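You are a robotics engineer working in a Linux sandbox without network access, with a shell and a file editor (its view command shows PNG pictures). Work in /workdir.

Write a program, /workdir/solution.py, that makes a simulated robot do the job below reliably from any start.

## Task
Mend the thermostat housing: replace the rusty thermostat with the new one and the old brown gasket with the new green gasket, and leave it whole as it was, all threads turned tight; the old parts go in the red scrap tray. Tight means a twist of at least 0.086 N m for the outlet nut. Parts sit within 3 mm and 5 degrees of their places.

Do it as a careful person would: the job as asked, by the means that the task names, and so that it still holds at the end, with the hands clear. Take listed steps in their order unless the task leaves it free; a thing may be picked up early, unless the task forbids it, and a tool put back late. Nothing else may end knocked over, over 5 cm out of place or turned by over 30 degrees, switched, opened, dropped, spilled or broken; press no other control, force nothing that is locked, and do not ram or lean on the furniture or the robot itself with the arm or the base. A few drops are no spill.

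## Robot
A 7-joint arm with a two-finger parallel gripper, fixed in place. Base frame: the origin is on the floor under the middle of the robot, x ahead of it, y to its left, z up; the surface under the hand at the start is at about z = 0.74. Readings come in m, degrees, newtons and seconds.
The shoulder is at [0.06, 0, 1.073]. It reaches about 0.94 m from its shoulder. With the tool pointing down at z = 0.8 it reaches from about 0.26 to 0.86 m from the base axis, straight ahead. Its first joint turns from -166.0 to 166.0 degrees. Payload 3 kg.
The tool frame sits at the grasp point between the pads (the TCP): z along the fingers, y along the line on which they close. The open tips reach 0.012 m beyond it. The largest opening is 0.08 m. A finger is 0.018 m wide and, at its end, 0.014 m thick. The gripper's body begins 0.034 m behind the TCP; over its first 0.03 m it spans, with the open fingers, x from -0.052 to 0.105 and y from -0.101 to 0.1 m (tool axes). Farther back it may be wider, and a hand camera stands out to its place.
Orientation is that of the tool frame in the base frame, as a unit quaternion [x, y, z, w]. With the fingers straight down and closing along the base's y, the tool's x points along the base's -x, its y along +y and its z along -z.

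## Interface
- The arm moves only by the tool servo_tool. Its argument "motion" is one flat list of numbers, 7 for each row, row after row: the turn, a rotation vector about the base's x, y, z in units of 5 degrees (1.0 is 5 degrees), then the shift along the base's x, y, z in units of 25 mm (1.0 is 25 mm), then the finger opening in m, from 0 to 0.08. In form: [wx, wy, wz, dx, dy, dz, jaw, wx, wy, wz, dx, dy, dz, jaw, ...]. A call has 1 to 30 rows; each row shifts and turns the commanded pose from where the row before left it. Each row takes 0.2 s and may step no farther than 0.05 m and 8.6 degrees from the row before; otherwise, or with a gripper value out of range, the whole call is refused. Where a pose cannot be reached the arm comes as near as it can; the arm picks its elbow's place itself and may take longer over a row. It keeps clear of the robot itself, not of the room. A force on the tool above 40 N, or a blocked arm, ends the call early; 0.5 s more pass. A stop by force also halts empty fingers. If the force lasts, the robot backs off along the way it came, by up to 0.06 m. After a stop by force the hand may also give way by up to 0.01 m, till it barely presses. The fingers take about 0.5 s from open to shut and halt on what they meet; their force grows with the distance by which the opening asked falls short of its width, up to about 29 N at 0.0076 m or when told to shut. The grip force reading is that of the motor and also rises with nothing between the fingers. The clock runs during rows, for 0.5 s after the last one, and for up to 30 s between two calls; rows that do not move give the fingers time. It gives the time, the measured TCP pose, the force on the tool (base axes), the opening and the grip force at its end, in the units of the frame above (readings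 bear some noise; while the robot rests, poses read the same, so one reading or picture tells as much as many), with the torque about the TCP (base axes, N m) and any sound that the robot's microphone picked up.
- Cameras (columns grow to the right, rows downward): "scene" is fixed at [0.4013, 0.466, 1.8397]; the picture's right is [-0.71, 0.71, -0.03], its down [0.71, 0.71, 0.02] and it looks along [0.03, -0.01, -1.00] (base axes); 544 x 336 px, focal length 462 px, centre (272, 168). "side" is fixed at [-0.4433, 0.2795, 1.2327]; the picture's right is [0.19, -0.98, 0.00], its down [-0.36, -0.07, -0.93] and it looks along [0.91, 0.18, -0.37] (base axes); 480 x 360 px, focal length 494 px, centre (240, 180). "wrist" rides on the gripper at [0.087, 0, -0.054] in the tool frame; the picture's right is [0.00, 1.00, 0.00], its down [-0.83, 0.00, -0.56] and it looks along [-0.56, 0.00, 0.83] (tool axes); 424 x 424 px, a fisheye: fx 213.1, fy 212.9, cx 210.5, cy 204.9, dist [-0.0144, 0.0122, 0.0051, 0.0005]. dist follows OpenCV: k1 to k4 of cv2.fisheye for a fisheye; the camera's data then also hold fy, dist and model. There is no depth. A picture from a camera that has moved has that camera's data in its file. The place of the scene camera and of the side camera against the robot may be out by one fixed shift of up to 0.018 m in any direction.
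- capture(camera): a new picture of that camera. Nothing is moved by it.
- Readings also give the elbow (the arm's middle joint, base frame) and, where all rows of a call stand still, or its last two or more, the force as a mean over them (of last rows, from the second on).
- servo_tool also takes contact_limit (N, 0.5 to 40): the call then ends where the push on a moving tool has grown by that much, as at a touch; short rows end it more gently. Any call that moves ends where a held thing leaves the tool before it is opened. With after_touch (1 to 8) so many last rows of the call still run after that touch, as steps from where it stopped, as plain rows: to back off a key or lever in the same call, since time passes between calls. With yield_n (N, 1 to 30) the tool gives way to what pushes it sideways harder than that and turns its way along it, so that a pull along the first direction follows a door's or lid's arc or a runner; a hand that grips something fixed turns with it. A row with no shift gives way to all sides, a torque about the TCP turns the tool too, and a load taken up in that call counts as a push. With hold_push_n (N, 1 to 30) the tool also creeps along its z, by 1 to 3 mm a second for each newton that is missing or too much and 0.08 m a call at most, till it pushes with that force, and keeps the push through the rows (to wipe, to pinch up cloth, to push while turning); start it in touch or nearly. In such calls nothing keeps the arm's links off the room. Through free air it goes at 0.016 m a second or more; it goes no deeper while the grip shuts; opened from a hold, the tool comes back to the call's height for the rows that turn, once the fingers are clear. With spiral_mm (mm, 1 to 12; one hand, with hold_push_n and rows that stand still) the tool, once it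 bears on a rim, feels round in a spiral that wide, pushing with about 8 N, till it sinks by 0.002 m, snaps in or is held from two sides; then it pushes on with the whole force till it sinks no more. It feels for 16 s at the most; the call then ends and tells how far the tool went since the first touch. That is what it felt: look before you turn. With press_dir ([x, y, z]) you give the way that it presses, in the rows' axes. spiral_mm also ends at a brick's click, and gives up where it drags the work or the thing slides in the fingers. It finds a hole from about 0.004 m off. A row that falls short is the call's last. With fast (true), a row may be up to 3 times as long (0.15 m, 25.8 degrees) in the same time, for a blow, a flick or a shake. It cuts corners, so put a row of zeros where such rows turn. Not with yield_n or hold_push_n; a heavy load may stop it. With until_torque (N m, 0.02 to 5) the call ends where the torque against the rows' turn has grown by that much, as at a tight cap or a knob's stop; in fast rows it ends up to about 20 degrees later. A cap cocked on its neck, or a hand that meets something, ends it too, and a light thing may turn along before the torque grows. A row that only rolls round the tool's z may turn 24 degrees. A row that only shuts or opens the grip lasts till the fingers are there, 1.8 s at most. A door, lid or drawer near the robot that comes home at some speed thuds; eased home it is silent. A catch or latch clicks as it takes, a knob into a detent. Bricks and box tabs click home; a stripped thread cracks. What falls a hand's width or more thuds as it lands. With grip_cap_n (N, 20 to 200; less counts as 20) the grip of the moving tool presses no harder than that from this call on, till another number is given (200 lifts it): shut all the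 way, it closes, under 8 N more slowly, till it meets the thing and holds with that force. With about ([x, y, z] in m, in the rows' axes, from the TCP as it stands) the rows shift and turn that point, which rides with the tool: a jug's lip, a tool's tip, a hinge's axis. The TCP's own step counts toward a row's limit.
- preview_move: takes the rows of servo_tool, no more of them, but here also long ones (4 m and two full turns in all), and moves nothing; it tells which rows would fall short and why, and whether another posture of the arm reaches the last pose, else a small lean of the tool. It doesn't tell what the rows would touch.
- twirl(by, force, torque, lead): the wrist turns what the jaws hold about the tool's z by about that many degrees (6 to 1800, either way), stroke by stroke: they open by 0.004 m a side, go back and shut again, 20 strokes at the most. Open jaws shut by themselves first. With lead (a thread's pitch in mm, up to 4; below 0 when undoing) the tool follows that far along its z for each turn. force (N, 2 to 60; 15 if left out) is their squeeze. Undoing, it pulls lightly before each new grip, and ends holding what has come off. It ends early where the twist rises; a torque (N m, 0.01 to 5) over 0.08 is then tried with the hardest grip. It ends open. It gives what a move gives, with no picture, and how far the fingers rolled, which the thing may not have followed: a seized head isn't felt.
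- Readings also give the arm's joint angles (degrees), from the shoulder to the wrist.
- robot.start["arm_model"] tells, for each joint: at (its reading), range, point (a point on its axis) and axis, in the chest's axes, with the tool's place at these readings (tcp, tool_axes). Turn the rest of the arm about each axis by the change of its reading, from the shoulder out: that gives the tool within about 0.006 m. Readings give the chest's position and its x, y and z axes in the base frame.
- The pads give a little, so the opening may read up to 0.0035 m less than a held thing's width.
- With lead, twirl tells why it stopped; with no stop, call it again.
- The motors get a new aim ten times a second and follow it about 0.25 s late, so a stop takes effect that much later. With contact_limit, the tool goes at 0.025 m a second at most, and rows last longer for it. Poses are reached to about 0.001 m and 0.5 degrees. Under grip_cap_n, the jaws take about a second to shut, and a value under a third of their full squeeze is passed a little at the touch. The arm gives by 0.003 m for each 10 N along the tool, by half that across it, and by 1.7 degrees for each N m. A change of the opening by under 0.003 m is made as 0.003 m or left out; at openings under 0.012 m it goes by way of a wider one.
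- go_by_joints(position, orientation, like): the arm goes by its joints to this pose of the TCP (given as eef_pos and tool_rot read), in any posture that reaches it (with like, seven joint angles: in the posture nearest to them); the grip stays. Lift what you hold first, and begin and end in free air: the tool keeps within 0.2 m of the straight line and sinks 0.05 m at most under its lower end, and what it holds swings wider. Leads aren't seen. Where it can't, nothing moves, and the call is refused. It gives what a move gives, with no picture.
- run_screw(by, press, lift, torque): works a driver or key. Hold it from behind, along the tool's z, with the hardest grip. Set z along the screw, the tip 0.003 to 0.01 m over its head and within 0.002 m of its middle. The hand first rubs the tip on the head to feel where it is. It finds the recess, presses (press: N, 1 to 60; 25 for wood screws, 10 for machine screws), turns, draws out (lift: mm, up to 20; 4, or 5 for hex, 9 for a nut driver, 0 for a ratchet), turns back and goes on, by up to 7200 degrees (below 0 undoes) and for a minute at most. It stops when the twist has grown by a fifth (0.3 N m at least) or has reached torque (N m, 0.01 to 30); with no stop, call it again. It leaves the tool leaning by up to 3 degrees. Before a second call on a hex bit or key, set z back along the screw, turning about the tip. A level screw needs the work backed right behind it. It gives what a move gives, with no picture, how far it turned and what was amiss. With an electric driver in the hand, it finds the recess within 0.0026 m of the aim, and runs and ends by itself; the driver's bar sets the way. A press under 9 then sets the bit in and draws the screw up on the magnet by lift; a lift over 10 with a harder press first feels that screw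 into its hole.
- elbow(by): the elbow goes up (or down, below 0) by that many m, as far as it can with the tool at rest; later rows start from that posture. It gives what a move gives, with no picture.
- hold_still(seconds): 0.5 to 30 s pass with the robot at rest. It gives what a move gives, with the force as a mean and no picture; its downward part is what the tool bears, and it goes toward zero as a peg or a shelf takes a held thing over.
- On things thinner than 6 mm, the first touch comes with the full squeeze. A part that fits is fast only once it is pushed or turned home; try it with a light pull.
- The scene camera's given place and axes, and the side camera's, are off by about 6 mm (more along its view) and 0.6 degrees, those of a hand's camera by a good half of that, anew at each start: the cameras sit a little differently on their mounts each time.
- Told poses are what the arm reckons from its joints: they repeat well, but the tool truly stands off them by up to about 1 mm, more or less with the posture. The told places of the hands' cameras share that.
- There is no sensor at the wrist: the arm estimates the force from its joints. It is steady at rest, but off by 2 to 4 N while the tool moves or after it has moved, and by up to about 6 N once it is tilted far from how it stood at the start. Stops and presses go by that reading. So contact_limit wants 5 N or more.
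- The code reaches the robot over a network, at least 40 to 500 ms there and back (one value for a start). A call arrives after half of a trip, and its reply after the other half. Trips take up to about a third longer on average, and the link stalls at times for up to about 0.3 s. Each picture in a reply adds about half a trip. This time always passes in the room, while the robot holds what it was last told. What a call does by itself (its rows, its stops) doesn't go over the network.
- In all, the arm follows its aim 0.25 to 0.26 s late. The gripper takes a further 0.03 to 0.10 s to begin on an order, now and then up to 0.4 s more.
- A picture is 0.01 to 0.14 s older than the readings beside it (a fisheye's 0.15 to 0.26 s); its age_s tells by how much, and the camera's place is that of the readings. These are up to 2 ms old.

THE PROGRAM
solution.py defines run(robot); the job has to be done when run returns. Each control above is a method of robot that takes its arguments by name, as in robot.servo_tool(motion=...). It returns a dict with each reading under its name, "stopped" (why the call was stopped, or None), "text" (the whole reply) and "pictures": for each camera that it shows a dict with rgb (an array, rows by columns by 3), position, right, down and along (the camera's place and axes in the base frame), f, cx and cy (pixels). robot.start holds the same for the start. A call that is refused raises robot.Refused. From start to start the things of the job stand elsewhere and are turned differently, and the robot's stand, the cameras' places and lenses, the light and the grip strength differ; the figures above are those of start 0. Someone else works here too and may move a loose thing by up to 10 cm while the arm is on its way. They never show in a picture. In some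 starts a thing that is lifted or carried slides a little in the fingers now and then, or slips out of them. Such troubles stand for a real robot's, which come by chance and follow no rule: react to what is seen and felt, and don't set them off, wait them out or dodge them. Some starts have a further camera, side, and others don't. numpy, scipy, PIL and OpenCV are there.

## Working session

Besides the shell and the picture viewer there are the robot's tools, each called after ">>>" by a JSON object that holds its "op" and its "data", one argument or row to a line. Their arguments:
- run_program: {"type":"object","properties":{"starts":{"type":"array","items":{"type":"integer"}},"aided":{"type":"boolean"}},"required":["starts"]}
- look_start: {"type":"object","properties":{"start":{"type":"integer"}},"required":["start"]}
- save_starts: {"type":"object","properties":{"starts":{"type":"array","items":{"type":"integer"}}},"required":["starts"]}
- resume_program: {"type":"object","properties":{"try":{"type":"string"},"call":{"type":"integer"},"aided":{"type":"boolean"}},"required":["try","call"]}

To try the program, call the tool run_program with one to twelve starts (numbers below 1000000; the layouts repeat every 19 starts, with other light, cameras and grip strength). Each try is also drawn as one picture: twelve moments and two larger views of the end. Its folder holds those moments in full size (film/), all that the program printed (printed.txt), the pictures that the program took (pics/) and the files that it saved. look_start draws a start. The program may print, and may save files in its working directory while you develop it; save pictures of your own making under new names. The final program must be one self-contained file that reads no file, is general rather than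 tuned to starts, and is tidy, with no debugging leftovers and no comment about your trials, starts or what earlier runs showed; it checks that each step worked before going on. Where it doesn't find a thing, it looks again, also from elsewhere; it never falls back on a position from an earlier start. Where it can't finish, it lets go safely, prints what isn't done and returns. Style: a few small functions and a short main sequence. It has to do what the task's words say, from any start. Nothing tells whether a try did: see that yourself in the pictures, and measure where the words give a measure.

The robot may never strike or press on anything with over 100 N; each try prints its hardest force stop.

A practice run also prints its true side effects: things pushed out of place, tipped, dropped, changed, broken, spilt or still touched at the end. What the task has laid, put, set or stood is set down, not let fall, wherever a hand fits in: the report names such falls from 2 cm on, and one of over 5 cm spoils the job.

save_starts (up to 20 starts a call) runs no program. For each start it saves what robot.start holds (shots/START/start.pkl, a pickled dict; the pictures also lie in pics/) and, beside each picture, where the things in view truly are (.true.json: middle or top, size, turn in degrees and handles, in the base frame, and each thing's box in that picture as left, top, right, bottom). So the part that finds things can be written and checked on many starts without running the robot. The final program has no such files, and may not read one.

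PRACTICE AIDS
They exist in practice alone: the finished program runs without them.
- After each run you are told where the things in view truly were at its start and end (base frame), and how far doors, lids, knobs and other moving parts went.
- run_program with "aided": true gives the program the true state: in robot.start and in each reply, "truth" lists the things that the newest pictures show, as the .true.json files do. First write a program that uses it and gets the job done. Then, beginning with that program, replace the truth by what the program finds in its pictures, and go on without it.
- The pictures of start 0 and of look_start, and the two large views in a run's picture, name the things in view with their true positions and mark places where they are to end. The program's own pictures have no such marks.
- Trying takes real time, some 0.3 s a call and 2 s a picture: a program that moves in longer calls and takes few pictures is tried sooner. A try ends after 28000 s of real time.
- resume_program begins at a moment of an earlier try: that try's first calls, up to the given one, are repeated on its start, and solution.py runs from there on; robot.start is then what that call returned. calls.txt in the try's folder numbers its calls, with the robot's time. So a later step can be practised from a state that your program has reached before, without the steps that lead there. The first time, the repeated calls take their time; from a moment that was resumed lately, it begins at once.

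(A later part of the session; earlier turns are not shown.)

```bash
cd /workdir && cat src/e_bench.py
```

```text
# ---------------------------------------------------------------- the bench

def surface_points(solid, spacing):
    """Points along the lines between a body's corners."""
    points = [solid.points]
    for start, end in itertools.combinations(solid.points, 2):
        points.append(np.linspace(start, end, int(np.linalg.norm(end - start) / spacing) + 2))
    points = np.vstack(points)
    points = points[solid.distance(points) > -0.5 * MM]
    return points[np.unique(np.round(points / (spacing / 2)), axis=0, return_index=True)[1]]


SKIN = {solid: surface_points(solid, min(solid.radius / 6, 0.03 if solid is HAND[-1] else 0.012)) for solid in HAND + FINGER}


def distance(bodies, others):
    """The least distance between two sets of placed solids, up to 0.03 m."""
    least = 0.03
    if bodies and others:
        ours, theirs = [np.array([(*apply(pose, body.middle), body.radius) for body, pose in group]) for group in (bodies, others)]
        gaps = np.linalg.norm(ours[:, None, :3] - theirs[:, :3], axis=2) - ours[:, 3:] - theirs[:, 3]
        for i, j in np.argwhere(gaps < least):
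            (one, here), (other, there) = bodies[i], others[j]
            across = inverse(there) @ here
            least = min(least, other.distance(apply(across, SKIN.get(one, one.points))).min(),
                        one.distance(apply(inverse(across), other.points)).min())
    return least


def lowest(bodies):
    return min(apply(pose, body.points)[:, 2].min() for body, pose in bodies)


def placed(thing, pose):
    return [(solid, pose) for solid in thing.bulk]


# Where the hand stands for pictures of the whole bench, as x, y and yaw against the housing.
STATIONS = [[(-0.07, 0, 0), (-0.05, 0.22, 0), (-0.05, -0.25, 0)], [(0, -0.15, 120), (0, 0.1, 150), (0, 0.1, -70)],
            [(-0.2, -0.2, 0), (-0.2, 0, 0), (-0.2, 0.2, 0)]]


class Bench:
    """What is known of the bench: where each thing was last seen, what the hand holds, and how its camera sits."""

    GRID = 0.005

    def __init__(self, robot):
        self.arm = Arm(robot)
        self.mount = np.zeros(6)
        self.table = 0.74
        self.places = {}
        self.load = None
        self.failed = []
        self.corner, self.bare = None, None

    @property
    def housing(self):
        return self.places[HOUSING]

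    def seat(self, part):
        return self.housing @ SEATS[part]

    def seated(self, part):
        """Whether the part was last seen in its place on the housing."""
        if part not in self.places:
            return False
        off = inverse(self.seat(part)) @ self.places[part]
        turned = wrap(bearing(off[:3, 0]), part.period)
        return np.linalg.norm(off[:3, 3]) < 0.003 and tilt(off) < 4 and abs(turned) < 5

    def bodies(self, *but):
        return [body for thing, pose in self.places.items() if thing not in but for body in placed(thing, pose)]

    def room(self, hand, gap, *but):
        """How much room the hand has in that pose. The fingers need less than its body, so theirs counts fourfold."""
        body, tips, others = [(solid, hand) for solid in HAND], fingers(hand, gap, FINGER), self.bodies(*but)
        if lowest(tips) < self.table + 0.5 * MM:
            return 0.0
        return min(distance(body, others), lowest(body) - self.table, 4 * distance(tips, others))

    def passes(self, hand):
        """Whether the hand and its load can move through that pose well clear of everything."""
        part, _, grip = self.load or (None, None, None)
        bodies = [(solid, hand) for solid in HAND] + fingers(hand, self.arm.held_width or self.arm.jaw, FINGER)
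        others = self.bodies(part)
        if part:
            bodies += placed(part, hand @ grip)
        elif HOUSING in self.places and not self.seated(OUTLET):
            others += placed(OUTLET, raised(self.seat(OUTLET), 0.005))
        return min(distance(bodies, others), lowest(bodies) - self.table) > (0.025 if part else 0.018)

    def travel(self, goal):
        """Go to the goal through the air: a load no higher than it need be, the empty hand over all loose things."""
        arm = self.arm
        arm.unwind(self.table + 0.36)
        path = arm.between(arm.aim, goal, 0.02, 7.5)
        low = min(arm.aim[2, 3], goal[2, 3])
        if not self.load and np.linalg.norm((goal - arm.aim)[:2, 3]) > 0.03:
            low = max(low, self.table + 0.11)
        bend = BEND_BACK if self.load and min(arm.posture(hand)[1] for hand in (arm.aim, goal)) < BEND else BEND
        columns = [[raised(pose, z - pose[2, 3]) for z in np.arange(low, self.table + 0.3, 0.005)] for pose in path]
        heights = np.array([next((hand[2, 3] for hand in column if arm.posture(hand)[1] > bend and self.passes(hand)),
                                 self.table + 0.3) for column in columns])
        heights = ndimage.maximum_filter1d(heights, 3)
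        heights[0], heights[-1] = max(heights[0], arm.aim[2, 3]), max(heights[-1], goal[2, 3])
        heights = np.minimum(np.maximum.accumulate(heights), np.maximum.accumulate(heights[::-1])[::-1])
        for i in [*range(1, len(path)), *range(len(path) - 1, 0, -1)]:
            heights[i - 1:i + 1] = np.maximum(heights[i - 1:i + 1], heights[i - 1:i + 1].max() - 0.02)
        stops = [raised(pose, z - pose[2, 3]) for pose, z in zip(path, heights)] + [goal]
        arm.run([row for stop in stops for row in arm.rows(stop, turn=8.4)])

    def look(self, hand=None):
        if hand is not None:
            self.travel(hand)
        return View(self.arm.picture(), self.mount, self.arm.pose, self.arm.gap)

    def overview(self, point, yaw, height=0.3):
        """A picture from high over a point, or from as near to it as the arm comes."""
        out = unit((point - self.arm.shoulder) * [1, 1, 0])
        for back in np.r_[np.arange(0, 0.4, 0.02), -np.arange(0, 0.2, 0.02)]:
            hand = hand_at([*(point - back * out)[:2], self.table + height], yaw)
            if self.arm.strain(hand) < np.inf and self.passes(hand):
                return self.look(hand)
        return self.look()

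    def overviews(self, stations):
        return [self.overview(apply(self.housing, (x, y, 0)), bearing(self.housing[:3, 0]) + turn) for x, y, turn in stations]

    def cells(self, points):
        """The indices of points in the map of the bare table."""
        index = np.rint((np.asarray(points)[..., :2] - self.corner) / self.GRID).astype(int)
        return tuple(np.moveaxis(index.clip(0, len(self.bare) - 1), -1, 0))

    def map_table(self, views):
        """Note where any of the views shows bare table."""
        self.corner = self.housing[:2, 3] - 0.7
        steps = np.arange(0, 1.4, self.GRID)
        points = np.array([(*(self.corner + step), self.table) for step in itertools.product(steps, steps)])
        bare = np.zeros(len(points), bool)
        for view in views:
            pixels = view.project(points)
            shown = view.shows(pixels)
            bare[shown] |= view.mask(is_table)[tuple(np.rint(pixels[shown]).astype(int).T[::-1])]
        patches = ndimage.label(ndimage.binary_opening(bare.reshape(len(steps), -1), iterations=2))[0]
        self.bare = patches == np.bincount(patches[patches > 0]).argmax()

    def find_leaflet(self):
        """The leaflet's foot is a long straight edge behind the housing, with bare table before it and beside it."""
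        span = np.linspace(-0.2, 0.2, 21)
        before = [(-0.008, y, 0) for y in span] + [(x, y, 0) for x in (0.01, 0.02, 0.03) for y in (-0.22, 0.22)]
        behind = [(x, y, 0) for x in (0.008, 0.04) for y in span]
        shifts = apply(self.housing, [(x, y, 0) for x in np.arange(0.07, 0.4, 0.005) for y in np.arange(-0.4, 0.4, 0.01)])
        most = 0.6
        for yaw in bearing(self.housing[:3, 0]) + np.arange(-44, 45, 2):
            clear, covered = [self.bare[self.cells(shifts[:, None] + apply(frame(yaw=yaw), points))].mean(axis=1)
                              for points in (before, behind)]
            score = clear - covered - 0.3 * np.linalg.norm(shifts - self.housing[:3, 3], axis=1) + 0.1
            if score.max() > most:
                most, self.places[LEAFLET] = score.max(), frame(shifts[score.argmax()], yaw)

    def free_spots(self, part, near, space):
        """Points on the bare table with about that much space round them, each with a cost, the best first."""
        spots = apply(self.housing, [(x, y, 0) for x in np.arange(-0.3, 0.16, 0.02) for y in np.arange(-0.44, 0.45, 0.02)])
        spaces = self.GRID * ndimage.distance_transform_edt(self.bare)[self.cells(spots)]
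        for thing, pose in self.places.items():
            if thing is not part and thing is not LEAFLET:
                rim = apply(pose, thing.points)[:, :2]
                keep_off = 0.03 if thing in (NEW_GASKET, NEW_THERMOSTAT) else 0.0
                spaces = np.minimum(spaces, cKDTree(rim).query(spots[:, :2])[0] - keep_off)
        costs = np.linalg.norm(spots - near, axis=1) + 5 * (space - spaces).clip(0)
        costs += 5 * (np.abs(np.linalg.norm((spots - self.arm.shoulder)[:, :2], axis=1) - 0.59) - 0.13).clip(0)
        return [(costs[i] - costs.min(), spots[i]) for i in costs.argsort()[:12] if spaces[i] > part.radius + 0.01]

    def sightings(self, thing, views, last=None, within=9.0, hunches=()):
        """The poses in which the views may show the thing, as (match, pose), the best first."""
        screens = self.bodies(thing)
        starts = [*hunches] if last is None else [last]
        if thing in SEATS:
            starts.append(self.seat(thing))
        yaw = 0.0 if last is None else bearing(last[:3, 0])
        for view in views:
            for pixel in blobs(thing, view, self.table, screens):
                for level in self.levels(view, pixel, screens):
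                    point = view.on_level(pixel, level)
                    if np.linalg.norm(point[:2]) < 1.1 and (last is None or np.linalg.norm(point - last[:3, 3]) < within):
                        starts += guesses(thing, view, pixel, level, yaw)
        found = []
        for start in starts:
            showing = [view for view in views if view.shows(view.project(apply(start, [thing.middle])))[0]]
            if not showing:
                continue
            rise, lean = (0, 0) if thing in (TRAY, REST) else (1, 1) if len(showing) == 1 else (5, 8 if tilt(start) > 5 else 3)
            match, pose = track(thing.shape, start, showing, (8, 8, rise, lean, lean, 8), screens, (7, 4, 2, 2))
            match *= min(max(colour_share(thing, pose, view) for view in showing) / 0.3, 1)
            if thing.foot(pose) > self.table - 0.008 and not self.twin_at(thing, pose):
                found.append((match + 0.03 * (start is last) - 0.05 * (len(views) - len(showing)), pose))
        return sorted(found, key=lambda entry: -entry[0])

    def twin_at(self, thing, pose):
        """Whether another thing of the same build is known to be there."""
        return any(np.linalg.norm((apply(at, other.middle) - apply(pose, thing.middle))[:2]) < 0.012
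                   for other, at in self.places.items() if other is not thing and abs(other.radius - thing.radius) < MM)

    def levels(self, view, pixel, screens):
        """The heights on which something seen at this pixel may rest: the table, or what stands in the way."""
        point = view.on_level(pixel, self.table)[None]
        leaflet = placed(LEAFLET, self.places[LEAFLET]) if LEAFLET in self.places else []
        if view.blocked(point, leaflet + view.fingers)[0] < 0.93:
            return []
        rise = (view.pose[2, 3] - self.table) * max(1 - view.blocked(point, screens)[0], 0)
        return [self.table, self.table + rise] if rise > 0.006 else [self.table + rise]

    def propped(self, thing, views, near):
        """Guesses at how a gasket may lean or hang on something near that point."""
        rusty = placed(OLD_THERMOSTAT, self.places[OLD_THERMOSTAT])[:1] if OLD_THERMOSTAT in self.places else []
        masks = [ndimage.binary_opening(view.mask(thing.colour) & ~view.covered(rusty), np.ones((3, 3))) for view in views]
        return askew(*stencil(thing), views, masks, [*near[:2], self.table + 0.05], [0.12, 0.12, 0.05])

    def viewpoints(self, thing, pose):
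        """Two poses of the hand from which its camera sees the thing from near by and from different sides."""
        middle, top = apply(pose, thing.middle), apply(pose, thing.points)[:, 2].max()
        low = max(top, self.table + 0.065)
        out = middle - self.arm.shoulder
        options = []
        for turn in range(-90, 181, 30):
            offsets = itertools.product((0.03, 0.05, 0.08, 0.12, 0.16), (0, 0.04, 0.08, 0.14))
            for cost, lift, back in sorted((z + x * (2.5 if abs(turn) > 30 else 0.6), z, x) for z, x in offsets):
                hand = hand_at([*(middle[:2] - back * unit(out[:2])), low + lift], bearing(out) + turn)
                if self.arm.strain(hand) < np.inf and self.passes(hand):
                    eye = apply(hand, (0.087, 0, -0.054))
                    hidden = any(body.entry(apply(inverse(at), eye), apply(inverse(at), [[*middle[:2], top]]))[0] < 0.9
                                 for body, at in self.bodies(thing) + fingers(hand, self.arm.jaw, FINGER))
                    options.append((cost + 0.2 * hidden + 2e-4 * abs(turn - self.arm.twist(self.arm.aim)), turn, hand))
                    break
        if not options:
            return []
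        first = min(options, key=lambda option: option[0])
        second = min(options, key=lambda option: option[0] + 2e-3 * max(90 - abs(option[1] - first[1]), 0))
        return [first[2], second[2]]

    def inspect(self, thing, pose, trust=0.0):
        """Look at the thing closely from two sides and follow it if it has moved. None if it is not about there.

        Right at the given pose its match may fall short by `trust`.
        """
        for bonus in (trust, 0, 0):
            self.places[thing] = pose
            views = [self.look(hand) for hand in self.viewpoints(thing, pose)]
            match, seen = (self.sightings(thing, views, pose, 0.06) + [(0, pose)])[0]
            if thing in LOOK_ALIKES and match > thing.sure - 0.2:
                others = [track(thing.shape, seen @ other, views, (1, 1, 2, 3, 3, 10), self.bodies(thing), (4, 2, 2))
                          for other in LOOK_ALIKES[thing]]
                match, seen = max([(match, seen), *others], key=lambda entry: entry[0] - 0.02 * (tilt(entry[1]) > 90))
            if match + bonus * (apart(seen, pose) < 0.006) > thing.sure and apart(seen, pose) < 0.04:
                self.places[thing] = self.squared(thing, seen, pose)
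                return self.places[thing]
            match, pose = (self.sightings(thing, views[-1:], pose, 0.2) + [(0, pose)])[0]
            if match < thing.sure - 0.1:
                break
        del self.places[thing]
        return None

    def squared(self, thing, pose, last):
        """Of the thing's look-alike turns take that nearest the last, and set it level if it stands so."""
        yaw = bearing(pose[:3, 0])
        like = bearing(last[:3, 0]) + wrap(yaw - bearing(last[:3, 0]), thing.period)
        if tilt(pose) > min(LEANS, 0.2 / thing.radius):
            return pose @ frame(yaw=like - yaw) if tilt(pose) < LEANS else pose
        level = frame((0, 0, self.table if abs(pose[2, 3] - self.table) < 0.003 else pose[2, 3]), like)
        level[:2, 3] = (apply(pose, thing.middle) - apply(level, thing.middle))[:2]
        return level

    def find(self, thing):
        """The thing's pose: where it was last, or else where a search finds it."""
        if thing not in self.places:
            return self.search(thing, self.housing[:3, 3])
        last = self.places[thing]
        self.arm.move(jaw=0.08 if self.room(self.arm.aim, 0.08) > 0.02 else None)
        pose = self.inspect(thing, last, 0.15)
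        return self.search(thing, last[:3, 3]) if pose is None else pose

    def search(self, thing, near):
        """Look for the thing from above, first round a point and then all over the bench."""
        out = bearing(near - self.arm.shoulder)
        for stations in [None, *STATIONS]:
            views = self.overviews(stations) if stations else [self.overview(near, out + turn, 0.2) for turn in (0, 120, -70)]
            tried, hunches = [], self.propped(thing, views, near) if thing in GASKETS else []
            for match, guess in self.sightings(thing, views, hunches=hunches):
                if match > thing.sure - 0.15 and len(tried) < 3 and all(apart(guess, other) > 0.03 for other in tried):
                    tried.append(guess)
                    if self.inspect(thing, guess, np.clip(match - thing.sure, 0, 0.12)) is not None:
                        return self.places[thing]
        raise Stuck(f'the {thing.name} was not found')


def find_housing(bench):
    """Find the blue plate in the first pictures, or else by a sweep, and confirm it from above."""
    arm = bench.arm
    hints = [hint for picture in arm.robot.start['pictures'].values() for hint in bench.sightings(ASSEMBLY, [View(picture)])]
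    points = [pose[:3, 3] for match, pose in sorted(hints, key=lambda hint: -hint[0])[:2] if match > 0.35]
    for point in points + [0.65 * heading(yaw) for yaw in (45, 0, 90, -45, -90)]:
        out = bearing(point - arm.shoulder)
        for match, pose in bench.sightings(ASSEMBLY, [bench.overview(point - 0.07 * heading(out), out)])[:1]:
            if match > 0.45:
                out = bearing(pose[:3, 3] - arm.shoulder)
                return frame([*pose[:2, 3], bench.table], out + wrap(bearing(pose[:3, 0]) - out, 180))
    raise Stuck('the housing was not found')


def calibrate(bench, views):
    """Find the housing's pose and the camera's true place on the hand together, from the plate, nuts, neck and pads."""
    start = bench.housing
    marks = [(HOUSING.shape, np.eye(4), HOUSING), (OUTLET.shape[1:], SEATS[OUTLET], OUTLET),
             *[(part.shape, SEATS[part], part) for part in NUTS.values()]]
    sights = []
    for i, view in enumerate(views):
        def camera(numbers, view=view):
            return inverse(view.mounted(numbers[6:12]))

        def housing(numbers, i=i):
            return nudged(start, numbers[:6] + np.r_[numbers[12 + 3 * i:15 + 3 * i], 0, 0, 0])

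        sights += [(view, shape, lambda x, at=at, camera=camera, housing=housing: camera(x) @ housing(x) @ at,
                    view.fingers + bench.bodies(thing)) for shape, at, thing in marks]
        sights += [(view, pad, lambda x, at=at, camera=camera: camera(x) @ at, [])
                   for pad, at in fingers(view.hand, view.gap, [PAD])]
    spread = [0.01, 0.01, 0.002, 0, 0, 3] + [0.0035] * 3 + [0.35] * 3 + [0.2 * MM] * 3 * len(views)
    numbers, match = fit_edges(sights, spread, (14, 9, 5, 3, 2, 2))
    if match < 0.5:
        raise Stuck('the housing does not look as it should')
    bench.mount = numbers[6:12]
    for view in views:
        view.pose = view.mounted(bench.mount)
    return nudged(start, numbers[:6])


def survey(bench):
    """Find the housing exactly, the other things roughly, and where the table is bare."""
    def note(housing):
        bench.places[HOUSING], bench.table = housing, housing[2, 3]
        bench.places.update({part: bench.seat(part) for part in (OLD_THERMOSTAT, OLD_GASKET, OUTLET, *NUTS.values())})

    bench.places.clear()
    note(find_housing(bench))
    bench.arm.move(jaw=0.03)
    wide = bench.overviews(STATIONS[0])
    bench.map_table(wide)
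    bench.find_leaflet()
    close = [bench.look(bench.housing @ hand_at((0, y, 0.19), yaw, pitch))
             for y, yaw, pitch in ((0.03, -75, -10), (0, 0, 0), (-0.03, 90, -15), (0, 165, 0))]
    note(calibrate(bench, close + wide))
    bench.map_table(wide + close)
    bench.find_leaflet()
    for thing in (TRAY, REST, NEW_GASKET, NEW_THERMOSTAT):
        for match, pose in bench.sightings(thing, wide)[:1]:
            if match > thing.sure - 0.15:
                bench.places[thing] = bench.squared(thing, pose, pose)
    for thing in (TRAY, NEW_GASKET, NEW_THERMOSTAT):
        if thing not in bench.places:
            bench.find(thing)
    return True
```

```bash
cd /workdir && cat src/f_job.py
```

```text
# ---------------------------------------------------------------- picking and placing

class Hold:
    """A way to hold a part, in mm: the point between the fingertips and how high they stay over its foot.

    `turns` are the hand's yaws against the part; without them the part is round there and may lie in any way.
    At a cost, the hand may be off them by one of the `skews`.
    """

    bend, slack, depth = BEND, 0.003, 0.006

    def __init__(self, point, floor, opening, width, turns=None, skews=(0,)):
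        self.point, self.turns, self.skews = MM * np.array(point, float), turns, skews
        self.floor, self.opening, self.width = MM * floor, MM * opening, MM * width

    def hand(self, point, turn, pitch):
        """The hand round that point, with the part's foot at height zero."""
        hand = hand_at(point, turn, pitch) @ frame((0, 0, self.depth - 0.012))
        return raised(hand, max(self.floor - apply(hand, box((-9, 9), [0], [12]))[:, 2].min(), 0))

    def hands(self, part, pose):
        """The poses in which the hand can hold the part where it is, each with a cost."""
        foot = frame((0, 0, part.foot(pose)))
        if self.turns and tilt(pose) < (45 if self is TAB else LEANS):
            base, turns = pose, self.turns
        elif self.turns is None and LEANS < tilt(pose) < 180 - LEANS:
            base, turns = foot, bearing(pose[:3, 2]) + np.array([0, 180])
        elif self.turns is None and (tilt(pose) > LEANS or self is RIM):
            base, turns = foot, range(0, 360, 30)
        else:
            return []
        point = apply(inverse(base) @ pose, self.point)
        return [(0.002 * abs(pitch) + 0.015 * abs(skew), base @ self.hand(point, turn + skew, pitch))
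                for turn, skew, pitch in itertools.product(turns, self.skews, PITCHES)]


class Pinch(Hold):
    """A rough hold for a part however it lies: across a line in the part, square to one, or any way without them."""

    bend, slack = BEND_BACK, 0.007

    def __init__(self, point, floor, opening, width, along=(0, 0, 0), across=None, depth=6):
        super().__init__(point, floor, opening, width)
        self.along, self.across, self.depth = along, across, MM * depth

    def hands(self, part, pose):
        line = pose[:3, :3] @ self.along if self.across is None else np.cross(pose[:3, :3] @ self.across, UP)
        if self.across is not None and np.linalg.norm(line) < 0.8:
            return []
        ways = [(bearing(line) + turn, skew) for turn in (0, 180) for skew in SKEWS]
        if np.hypot(*line[:2]) < 0.5:
            ways = [(turn, 0) for turn in range(0, 360, 15)]
        foot = part.foot(pose)
        point = apply(pose, self.point) - foot * UP
        return [(0.002 * abs(pitch) + 0.015 * abs(skew) + 40 * abs(off),
                 raised(self.hand(point + off * heading(turn + skew), turn + skew, pitch), foot))
                for (turn, skew), pitch, off in itertools.product(ways, PITCHES, (0, -0.004, 0.004, -0.007, 0.007))]


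class Faces(Hold):
    """A hold for a gasket that stands steeply: by its faces, near its upper edge."""

    bend = BEND_BACK

    def hands(self, part, pose):
        normal, (points, signs) = pose[:3, 2], stencil(part)
        if abs(normal[2]) > 0.77:
            return []
        down, ring = unit(normal * normal[2] - UP), apply(pose, points[(signs > 0) & (points[:, 0] > -0.025)])
        upper = ring[np.abs(ring @ down - (apply(pose, part.points) @ down).min() - 0.016) < 0.01]
        bases = [np.r_[np.c_[np.cross(way, down), way, down, point], [[0, 0, 0, 1]]] for way in (normal, -normal) for point in upper]
        return [(0.002 * abs(pitch), base @ frame(pitch=pitch) @ frame((0, 0, -0.004))) for base in bases for pitch in PITCHES]


PITCHES = (0, -15, 15, -23, 23, 30, 38, 45, 50)
SKEWS = (0, -10, 10, -20, 20)
TAB, TAB_SIDES = Hold((-55.6, 0, 10.5), 4.5, 18, 2.4, (90, -90), SKEWS), Pinch((-52, 0, 6), 2, 32, 17.4, across=(0, 1, 0))
FACES = Faces((0, 0, 0), 0, 30, 2.4)
WALLS = [Pinch(30.3 * heading(turn) + 1.5 * UP, 0.6, 24, 11.4, across=heading(turn), depth=depth)
         for depth in (6, 1.5) for turn in (0, 28, -28, 150, -150)]
BRIDGE, RIM = Hold((0, 0, 44), 38, 30, 11.5, (0, 180)), Hold((0, 0, 29), 2, 68, 53, None, SKEWS)
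FLATS, COLLAR = Hold((0, 0, 9), 4, 24, 12.4, range(0, 360, 60), (0, -15, 15, 30)), Hold((0, 0, 3), 1.6, 26, 16, None, SKEWS)
NECK, LYING_NECK = Hold((0, 0, 51), 40, 55, 34, range(0, 360, 30)), Hold((0, 0, 52), 2, 55, 34)
HOLDS = {OLD_GASKET: [TAB, TAB_SIDES], NEW_GASKET: [TAB], OLD_THERMOSTAT: [RIM, BRIDGE], NEW_THERMOSTAT: [BRIDGE, RIM],
         OUTLET: [NECK, LYING_NECK], **dict.fromkeys(NUTS.values(), [FLATS, COLLAR])}
PINCHES = {**dict.fromkeys(GASKETS, [TAB_SIDES, FACES, *WALLS]),
           **dict.fromkeys((OLD_THERMOSTAT, NEW_THERMOSTAT), [Pinch((0, 0, 28), 2, 70, 47)]),
           **dict.fromkeys(NUTS.values(), [Pinch((0, 0, 5), 1.6, 24, 14)]), OUTLET: [Pinch((0, 0, 52), 2, 55, 34, (0, 0, 1))]}


def cheapest(options, price):
    """The option with the least price, as (price, ...), or None. Each starts with a lower bound, and these rise."""
    choice, least = None, np.inf
    for option in options:
        if option[0] >= least - 0.02:
            break
        cost = price(*option)
        if cost < least:
            choice, least = (cost, *option[1:]), cost
    return choice


def awkwardness(bench, hand, hold, part):
    """The cost of a pose of the hand: small where it has room, endless where it has none or is out of reach."""
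    strain, room = bench.arm.strain(hand, hold.bend), 1.0
    for height in (0, 0.025, 0.05):
        if strain == np.inf or room < 0.003:
            return np.inf
        room = min(room, bench.room(raised(hand, height), hold.opening, part))
    return np.inf if room < 0.003 else strain + 15 * max(0.015 - room, 0) + 60 * max(0.008 - room, 0)


def plan_put(bench, part, hold, grip, goal):
    """The best of a goal's poses of the hand, as (cost, hand). For any grip, a goal gives them by rising cost."""
    return cheapest(goal(grip), lambda cost, hand: cost + awkwardness(bench, hand, hold, part))


def plan_pick(bench, part, goal, holds):
    """The best way to take the part so that it can be put at the goal, as (cost, hand, hold, cost of the hold)."""
    pose, options = bench.places[part], []
    for rank, hold in enumerate(holds[part]):
        for cost, hand in hold.hands(part, pose):
            cost += 0.1 * rank + 0.1 * (hold is NECK) * (1 - abs(hand[:3, 1] @ pose[:3, 1]))
            cost += bench.arm.strain(hand, hold.bend) + 0.5 * (hold is TAB_SIDES)
            cost += sum(apart(hand, other) < 0.012 and np.abs(hand - other).max() < 0.2 for other in bench.failed)
            if cost < np.inf and tilt(hand) > 128:
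                options.append((cost + next(iter(goal(inverse(hand) @ pose)), [np.inf])[0], hand, hold, cost))

    def price(_, hand, hold, cost):
        if distance([(solid, hand) for solid in HAND], placed(part, pose)) < 0.003:
            return np.inf
        cost += awkwardness(bench, hand, hold, part)
        return cost if cost == np.inf else cost + (plan_put(bench, part, hold, inverse(hand) @ pose, goal) or [np.inf])[0]

    return cheapest(sorted(options, key=lambda option: option[0]), price)


def on_seat(bench, part):
    turns = (0, 180) if part is NEW_THERMOSTAT else (0,)
    return lambda grip: [(0, bench.seat(part) @ frame(yaw=turn) @ inverse(grip)) for turn in turns]


def on_spots(part, spots, fits=lambda pose: True):
    """The goal of setting a part down on one of the (cost, point) spots: upright, or else leaning across the arm."""
    leans = [frame(pitch=pitch) for pitch in PITCHES]
    if part in GASKETS:
        leans += [frame(pitch=65), frame(pitch=80), *[frame(yaw=90, pitch=roll, spin=-90) for roll in (40, -40)]]
    hands = np.array([hand_at((0, 0, 0), yaw) @ lean for yaw in range(0, 360, 30) for lean in leans])
    tips = (box((-9, 9), [0], [12]) @ hands[:, 2, :3].T).min(axis=0)
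    points = np.reshape([point for _, point in spots], (-1, 3))
    base = np.add.outer([0.001 * (180 - tilt(hand)) for hand in hands], [cost for cost, _ in spots])

    def goal(grip):
        poses = hands @ grip
        upright = np.abs(poses[:, 2, 2:3]) if part is OLD_GASKET else poses[:, 2, 2:3]
        costs = base + 0.57 * np.arccos(upright.clip(-1, 1)) + 0.3 * np.abs(poses[:, :2, 2] @ unit(points[:, :2]).T)
        for i, j in zip(*np.unravel_index(costs.argsort(axis=None), costs.shape)):
            under = apply(poses[i], part.middle * [1, 1, 0.5])
            shift = points[j] - [*under[:2], min(part.foot(poses[i]), tips[i] - 0.0025)]
            if fits(moved(poses[i], shift)):
                yield costs[i, j], moved(hands[i], shift)
    return goal


def aside(bench, part):
    """The goal of setting a part down where there is room round it; the new thermostat rather in its rest."""
    near = apply(bench.housing, (-0.15, 3 * SEATS[part][1, 3], 0))
    if part in (NEW_GASKET, NEW_THERMOSTAT):
        near = bench.places[part][:3, 3]
    on_table = on_spots(part, bench.free_spots(part, near, max(0.07 + part.radius, 0.12)))
    if part is not NEW_THERMOSTAT or REST not in bench.places:
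        return on_table
    in_rest = on_spots(part, [(0, bench.places[REST][:3, 3] + 0.014 * UP)], lambda pose: tilt(pose) < 22)
    return lambda grip: itertools.chain(in_rest(grip), ((cost + 1, hand) for cost, hand in on_table(grip)))


def lies_in_tray(bench, part, pose, margin=0.0):
    inside = np.abs(apply(inverse(bench.places[TRAY]) @ pose, part.points)[:, :2]) < np.array([0.077, 0.107]) - margin
    return inside.all() and part.foot(pose) < bench.table + 0.015


def in_tray(bench, part):
    """The goal of setting an old part down in its own half of the tray, clear of the walls and of the other one."""
    tray, others = bench.places[TRAY], bench.bodies(part, TRAY)
    spots = []
    for x, y in itertools.product(np.linspace(-0.036, 0.036, 5), np.linspace(-0.066, 0.066, 7)):
        spot = apply(tray, (x, y, 0.004))
        crowding = max(0.015 - distance(placed(part, frame(spot)), others), 0)
        spots.append((20 * crowding + 2 * abs(y - (0.044 if part is OLD_GASKET else -0.055)) + 0.3 * abs(x), spot))
    return on_spots(part, spots, lambda pose: lies_in_tray(bench, part, pose, 0.012))


def in_hand(bench, spread=(0.5, 0.5, 6, 1, 2, 1)):
    """See how the part sits in the fingers; it may have sunk, swung or spun between them. Returns the view."""
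    part, hold, grip = bench.load
    view = bench.look()
    pose, screens = view.hand @ grip, bench.bodies(part)
    match, seen = track(part.shape, pose, [view], spread, screens, (12, 7, 4, 2, 2) if spread[2] > 2 else (4, 2, 2), view.hand)
    if match < 0.5:
        starts = [raised(view.hand @ frame(pitch=swing) @ frame(yaw=spin) @ grip, -sunk * MM)
                  for sunk, swing, spin in itertools.product((0, 6, 12), range(-36, 37, 12), (0, -15, 15))]
        better, other = best(track(part.shape, start, [view], (3, 0.5, 4, 1, 6, 8), screens, (10, 5, 3, 2), view.hand)
                             for start in starts)
        match, seen = best([(match, seen), (better - 0.1, other)])
    if match > 0.3:
        bench.load = part, hold, inverse(view.hand) @ seen
    return view


def grasp(bench, part, hold, pose):
    """Shut the fingers on a part that is at this pose."""
    arm = bench.arm
    arm.move(jaw=0.0)
    if abs(arm.gap - hold.width) > 0.0008 + 0.2 * hold.width:
        arm.release(hold.opening)
        raise Mishap(f'the fingers missed the {part.name}')
    arm.held_width, bench.load = arm.gap, (part, hold, inverse(arm.pose) @ pose)


def reach_down(bench, hand, hold, part):
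    """Bring the open fingers down round a part, feeling for anything in their way."""
    arm = bench.arm
    arm.move(jaw=hold.opening)
    over = apply(bench.places[part], part.points)[:, 2].max() + 0.02 - hand[2, 3]
    bench.travel(raised(hand, over))
    arm.settle()
    if arm.touch(hand, 0.003) and apart(arm.pose, hand) > hold.slack:
        raise Mishap(f'the fingers met something on their way to the {part.name}')
    arm.settle()


def pick(bench, part, hand, hold):
    pose = bench.places[part]
    on_studs = part is OUTLET and apart(pose, bench.seat(OUTLET)) < 0.008
    bench.failed.append(hand)
    reach_down(bench, hand, hold, part)
    grasp(bench, part, hold, pose)
    bench.failed.pop()
    in_hand(bench, (1, 1, 0.3, 0.5, 0.5, 2))
    for gasket in GASKETS:
        if on_studs and bench.seated(gasket):
            return shed(bench, gasket)
    bench.arm.move(raised(hand, 0.028), step=0.005)
    if hold is FACES:
        bench.arm.touch(moved(bench.arm.aim, 0.04 * heading(bearing((pose - bench.housing)[:3, 3]))), 0.004)


def shed(bench, gasket):
    """Hold the outlet just off its seat, still on the studs, till the gasket no longer clings to it."""
    arm, seat, low = bench.arm, bench.seat(gasket), raised(bench.arm.aim, 0.012)
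    for _ in range(4):
        arm.touch(low, 0.003)
        arm.wait(20)
        arm.wait(20)
        arm.move(raised(low, 0.03), step=0.005)
        view = bench.look()
        screens = bench.bodies(gasket, OUTLET) + placed(OUTLET, view.hand @ bench.load[2])
        down, up = [track(gasket.shape, raised(seat, z), [view], [1] * 6, screens, (4, 2, 2))[0] for z in (0, 0.042)]
        if down > up:
            return


def hover(bench, goal):
    """Carry the part over its goal, planning anew if it has shifted in the fingers. Returns the pose it is to get."""
    for _ in range(4):
        part, hold, grip = bench.load
        plan = plan_put(bench, part, hold, grip, goal)
        if plan is None:
            raise Mishap(f'there is no room to set the {part.name} down')
        over = next((z for z in np.arange(0.02, 0.15, 0.004) if bench.passes(raised(plan[1], z))), 0.06)
        bench.travel(raised(plan[1], over))
        view = in_hand(bench)
        if np.abs(bench.load[2] - grip).max() < 0.06 and apart(bench.load[2], grip) < 0.008:
            break
    target = plan[1] @ grip
    if part is NEW_GASKET:
        screens = placed(part, view.hand @ bench.load[2])
        match, housing = track(HOUSING.shape, bench.housing, [view], (1, 1, 0, 0, 0, 0.3), screens, (3, 2, 2))
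        target = housing @ inverse(bench.housing) @ target if match > 0.6 else target
    return target


def lower(bench, goal):
    """Carry the part to its goal and lower it till it touches. Returns how high over the goal it then is."""
    arm, part, target = bench.arm, bench.load[0], hover(bench, goal)
    hand, others = target @ inverse(bench.load[2]), bench.bodies(part)
    free = next(z for z in np.arange(0.006, 0.5, 0.002) if distance(placed(part, raised(target, z)), others) > 0.005)
    if not arm.touch(raised(hand, free), 0.004):
        arm.settle()
        arm.touch(raised(hand, -0.003))
    if arm.pose[2, 3] - hand[2, 3] > 0.0025:
        in_hand(bench)
    return (arm.pose @ bench.load[2] - target)[2, 3]


def let_go(bench):
    part, hold, grip = bench.load
    bench.places[part], bench.load = bench.arm.pose @ grip, None
    bench.arm.release(hold.opening)
    hand = bench.arm.aim
    bench.arm.move(moved(hand, 0.035 * (UP if abs(hand[2, 1]) < 0.3 else -hand[:3, 2])), step=0.012)


def put(bench, goal, within):
    """Set the held part down at the goal; where it stops too high, lift it and try again."""
    for _ in range(5):
        if lower(bench, goal) < within:
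            return let_go(bench)
        bench.arm.move(raised(bench.arm.aim, 0.012), step=0.004)
    raise Mishap(f'the {bench.load[0].name} does not go down into its place')


def take(bench, part, goal):
    """Pick the part up so that it can go to the goal. Where no grip allows that, give it a better place and return False."""
    for way, holds in ((None, HOLDS), (aside, HOLDS), (aside, PINCHES)):
        goal = way(bench, part) if way else goal
        plan = plan_pick(bench, part, goal, holds)
        if plan is not None:
            pick(bench, part, *plan[1:3])
            if way:
                put(bench, goal, 0.012)
            return way is None
    raise Stuck(f'the {part.name} lies where the hand cannot take it')


def back_off(bench, height):
    """Let go and lift the hand to that height over the table."""
    arm = bench.arm
    arm.release(min(max(arm.jaw, arm.gap + 0.01), 0.08))
    arm.move(raised(arm.aim, max(bench.table + height - arm.aim[2, 3], 0.02)), step=0.02)


def recover(bench):
    """After a mishap: stand a part that is still held aside, or back off and search for one that was lost."""
    arm = bench.arm
    if arm.held_width:
        return put(bench, aside(bench, bench.load[0]), 0.012)
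    lost, _, grip = bench.load or (None, None, np.eye(4))
    last, bench.load = arm.pose @ grip, None
    bench.places.pop(lost, None)
    with contextlib.suppress(Mishap):
        back_off(bench, 0.2)
    if lost:
        arm.move(jaw=0.08)
        bench.places[lost] = bench.squared(lost, bench.search(lost, last[:3, 3]), last)


def persist(bench, step, *arguments):
    """Repeat a step until it reports that its work is done, recovering from any mishap."""
    trouble = None
    for _ in range(12):
        try:
            if trouble:
                recover(bench)
            trouble = None
            if step(bench, *arguments):
                return
        except Mishap as mishap:
            trouble = mishap
    raise Stuck(trouble or 'it failed again and again')


# ---------------------------------------------------------------- the nuts

THREAD = 1.25 * MM / 6  # a nut's travel in one stroke of 60 degrees
STROKES = 37  # about so many strokes lie between the start of the thread and the seat


def nut_hand(bench, side, turn, strokes):
    """The hand round a nut that is so many strokes above its seat. It leans outward, clear of the outlet's neck."""
    return raised(bench.seat(NUTS[side]), strokes * THREAD) @ FLATS.hand(FLATS.point, 90 + turn, 15 * side)


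def stroke(bench, side, way, strokes, stops=(1,)):
    """Shut the fingers on the nut and turn it by 60 degrees, up (way 1) or down (way -1) its thread.

    Returns the gaps between the fingers at those shares of the stroke.
    """
    arm = bench.arm
    rows, gaps = arm.correction() + arm.rows(jaw=0.0), []
    for share in stops:
        rows += arm.rows(nut_hand(bench, side, way * (60 * share - 30), strokes + way * share), turn=20)
        arm.run(rows, fast=True)
        rows, gaps = [], gaps + [arm.gap]
        if arm.gap < FLATS.width / 2:
            raise Mishap('the nut is not on its stud')
    return gaps


def regrip(bench, side, way, strokes):
    arm = bench.arm
    arm.run(arm.rows(jaw=FLATS.opening) + arm.rows(nut_hand(bench, side, -30 * way, strokes), turn=20), fast=True)


def comes_off(bench):
    """Pull lightly on the nut. If it is still on its thread, ease off again."""
    arm = bench.arm
    start, height = arm.aim, arm.pose[2, 3]
    arm.move(raised(start, 0.005))
    if arm.pose[2, 3] - height > 0.0028:
        return True
    arm.move(start)
    return False


def unscrew(bench, side, strokes):
    """Turn a nut off its stud and keep hold of it."""
    nut = NUTS[side]
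    reach_down(bench, nut_hand(bench, side, -30, strokes), FLATS, nut)
    for count in range(strokes, STROKES + 15):
        stroke(bench, side, 1, min(count, STROKES - 1))
        height = min(count + 1, STROKES)
        bench.places[nut] = raised(bench.seat(nut), height * THREAD)
        if count >= STROKES - 6 and comes_off(bench):
            grip = inverse(nut_hand(bench, side, 30, 0)) @ bench.seat(nut) @ frame(yaw=120)
            bench.arm.held_width, bench.load = FLATS.width, (nut, FLATS, grip)
            return bench.arm.move(raised(bench.arm.aim, 0.015), step=0.005)
        regrip(bench, side, 1, min(height, STROKES - 1))
    raise Mishap('the nut does not come off')


def on_stud(bench, side):
    """The goal of holding a nut on the tip of its stud, with the hand ready to turn it down."""
    ready = nut_hand(bench, side, 30, STROKES)

    def goal(grip):
        tip = raised(bench.seat(NUTS[side]), STROKES * THREAD)
        hands = [tip @ frame(yaw=turn) @ inverse(grip) for turn in range(0, 360, 60)]
        return [(0, hand) for hand in hands if np.abs(hand - ready)[:3, :3].max() < 0.15]
    return goal


def start_thread(bench, side):
    """Press the held nut on the stud's tip and turn it till a pull no longer lifts it."""
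    arm = bench.arm
    for _ in range(6):
        if lower(bench, on_stud(bench, side)) < 0.0025:
            axis = frame(apply(arm.aim @ bench.load[2], (0, 0, 0)))
            start = raised(arm.pose, -0.0015)
            arm.run([row for turn in range(0, 61, 6) for row in arm.rows(axis @ frame(yaw=-turn) @ inverse(axis) @ start)])
            arm.move(raised(arm.aim, 0.0015))
            if not comes_off(bench):
                bench.places[NUTS[side]], bench.load, arm.held_width = arm.pose @ bench.load[2], None, 0.0
                return
        arm.move(raised(arm.aim, 0.012), step=0.004)
    raise Mishap('the nut does not take its thread')


def run_down(bench, side, strokes):
    """Turn a nut down till, in two strokes running, it stands fast and its corners wedge the fingers apart."""
    flats, wedged = FLATS.width, 0
    for count in range(strokes, -15, -1):
        regrip(bench, side, -1, max(count, 1))
        gaps = stroke(bench, side, -1, max(count, 1), (0.5, 1))
        bench.places[NUTS[side]] = raised(bench.seat(NUTS[side]), max(count - 1, 0) * THREAD)
        flats = min(flats, *gaps)
        wedged = wedged + 1 if max(gaps) > flats + 0.0008 else 0
        if wedged == 2:
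            bench.arm.release(FLATS.opening)
            return bench.arm.move(raised(bench.arm.aim, 0.03), step=0.012)
    raise Mishap('the nut does not come tight')


def strokes_up(bench, side):
    """How many strokes above its seat the nut is seen on its stud; None if it is elsewhere."""
    at = apply(inverse(bench.seat(NUTS[side])), bench.find(NUTS[side])[:3, 3])
    if np.linalg.norm(at[:2]) > 0.004 or at[2] > 0.012 or tilt(bench.places[NUTS[side]]) > LEANS:
        return None
    return 0 if at[2] < 0.0015 else min(int(at[2] / THREAD), STROKES - 1)


# ---------------------------------------------------------------- the steps
# Each looks first, returns True if its work is done, and otherwise has a go at it.

def take_off_nut(bench, side):
    strokes = strokes_up(bench, side)
    if strokes is None:
        return off_housing(bench, NUTS[side])
    unscrew(bench, side, strokes)
    put(bench, aside(bench, NUTS[side]), 0.012)


def off_housing(bench, part):
    pose = bench.places[part]
    if part.foot(pose) < bench.table + 0.05:
        return True
    goal = aside(bench, part)
    if take(bench, part, goal):
        put(bench, goal, 0.012)


def take_off_outlet(bench):
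    bench.find(OUTLET)
    return off_housing(bench, OUTLET)


def scrap(bench, part):
    bench.find(TRAY)
    if lies_in_tray(bench, part, bench.find(part), -0.013):
        return True
    goal = in_tray(bench, part)
    if take(bench, part, goal):
        put(bench, goal, 0.012)


def take_out(bench, part):
    """Scrap an old part. If that fails once it is out of the housing, the work goes on and it gets another try at the end."""
    try:
        return scrap(bench, part)
    except Stuck:
        if part in bench.places and part.foot(bench.places[part]) > bench.table + 0.03:
            raise
        return True


def fit(bench, part):
    bench.find(part)
    if bench.seated(part):
        return True
    if take(bench, part, on_seat(bench, part)):
        put(bench, on_seat(bench, part), 0.003)


def fit_nut(bench, side):
    strokes = strokes_up(bench, side)
    if strokes is not None:
        reach_down(bench, nut_hand(bench, side, 30, strokes), FLATS, NUTS[side])
    elif take(bench, NUTS[side], on_stud(bench, side)):
        start_thread(bench, side)
        strokes = STROKES - 1
    else:
        return False
    run_down(bench, side, strokes)
    strokes = strokes_up(bench, side)
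    if strokes is not None and strokes >= 12:
        unscrew(bench, side, strokes)
        put(bench, aside(bench, NUTS[side]), 0.012)
    return strokes is not None and strokes < 12


STEPS = [('look the bench over', survey),
         ('take off the left nut', take_off_nut, 1), ('take off the right nut', take_off_nut, -1),
         ('take off the water outlet', take_off_outlet),
         ('take out the old gasket', take_out, OLD_GASKET), ('take out the rusty thermostat', take_out, OLD_THERMOSTAT),
         ('fit the new thermostat', fit, NEW_THERMOSTAT), ('fit the new gasket', fit, NEW_GASKET),
         ('fit the water outlet', fit, OUTLET),
         ('fit and tighten the left nut', fit_nut, 1), ('fit and tighten the right nut', fit_nut, -1),
         ('leave the old gasket in the tray', scrap, OLD_GASKET),
         ('leave the rusty thermostat in the tray', scrap, OLD_THERMOSTAT)]


def withdraw(bench):
    """Set down what the hand still holds, if need be right where it is, and lift the hand clear."""
    arm = bench.arm
    carry_on = contextlib.suppress(Mishap, Stuck, arm.robot.Refused)
    with carry_on:
        if arm.held_width:
            recover(bench)
    with carry_on:
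        if arm.held_width:
            arm.touch(raised(arm.aim, bench.table - arm.aim[2, 3]), 0.004)
    with carry_on:
        back_off(bench, 0.25)


def run(robot):
    bench, steps = Bench(robot), list(STEPS)
    try:
        while steps:
            persist(bench, *steps[0][1:])
            steps.pop(0)
        print('The thermostat and the gasket are replaced, both nuts are tight and the old parts lie in the tray.')
    except (Stuck, Mishap, robot.Refused) as trouble:
        print(f'Stopped: {trouble}. Not done:', '; '.join(step[0] for step in steps))
    withdraw(bench)
```

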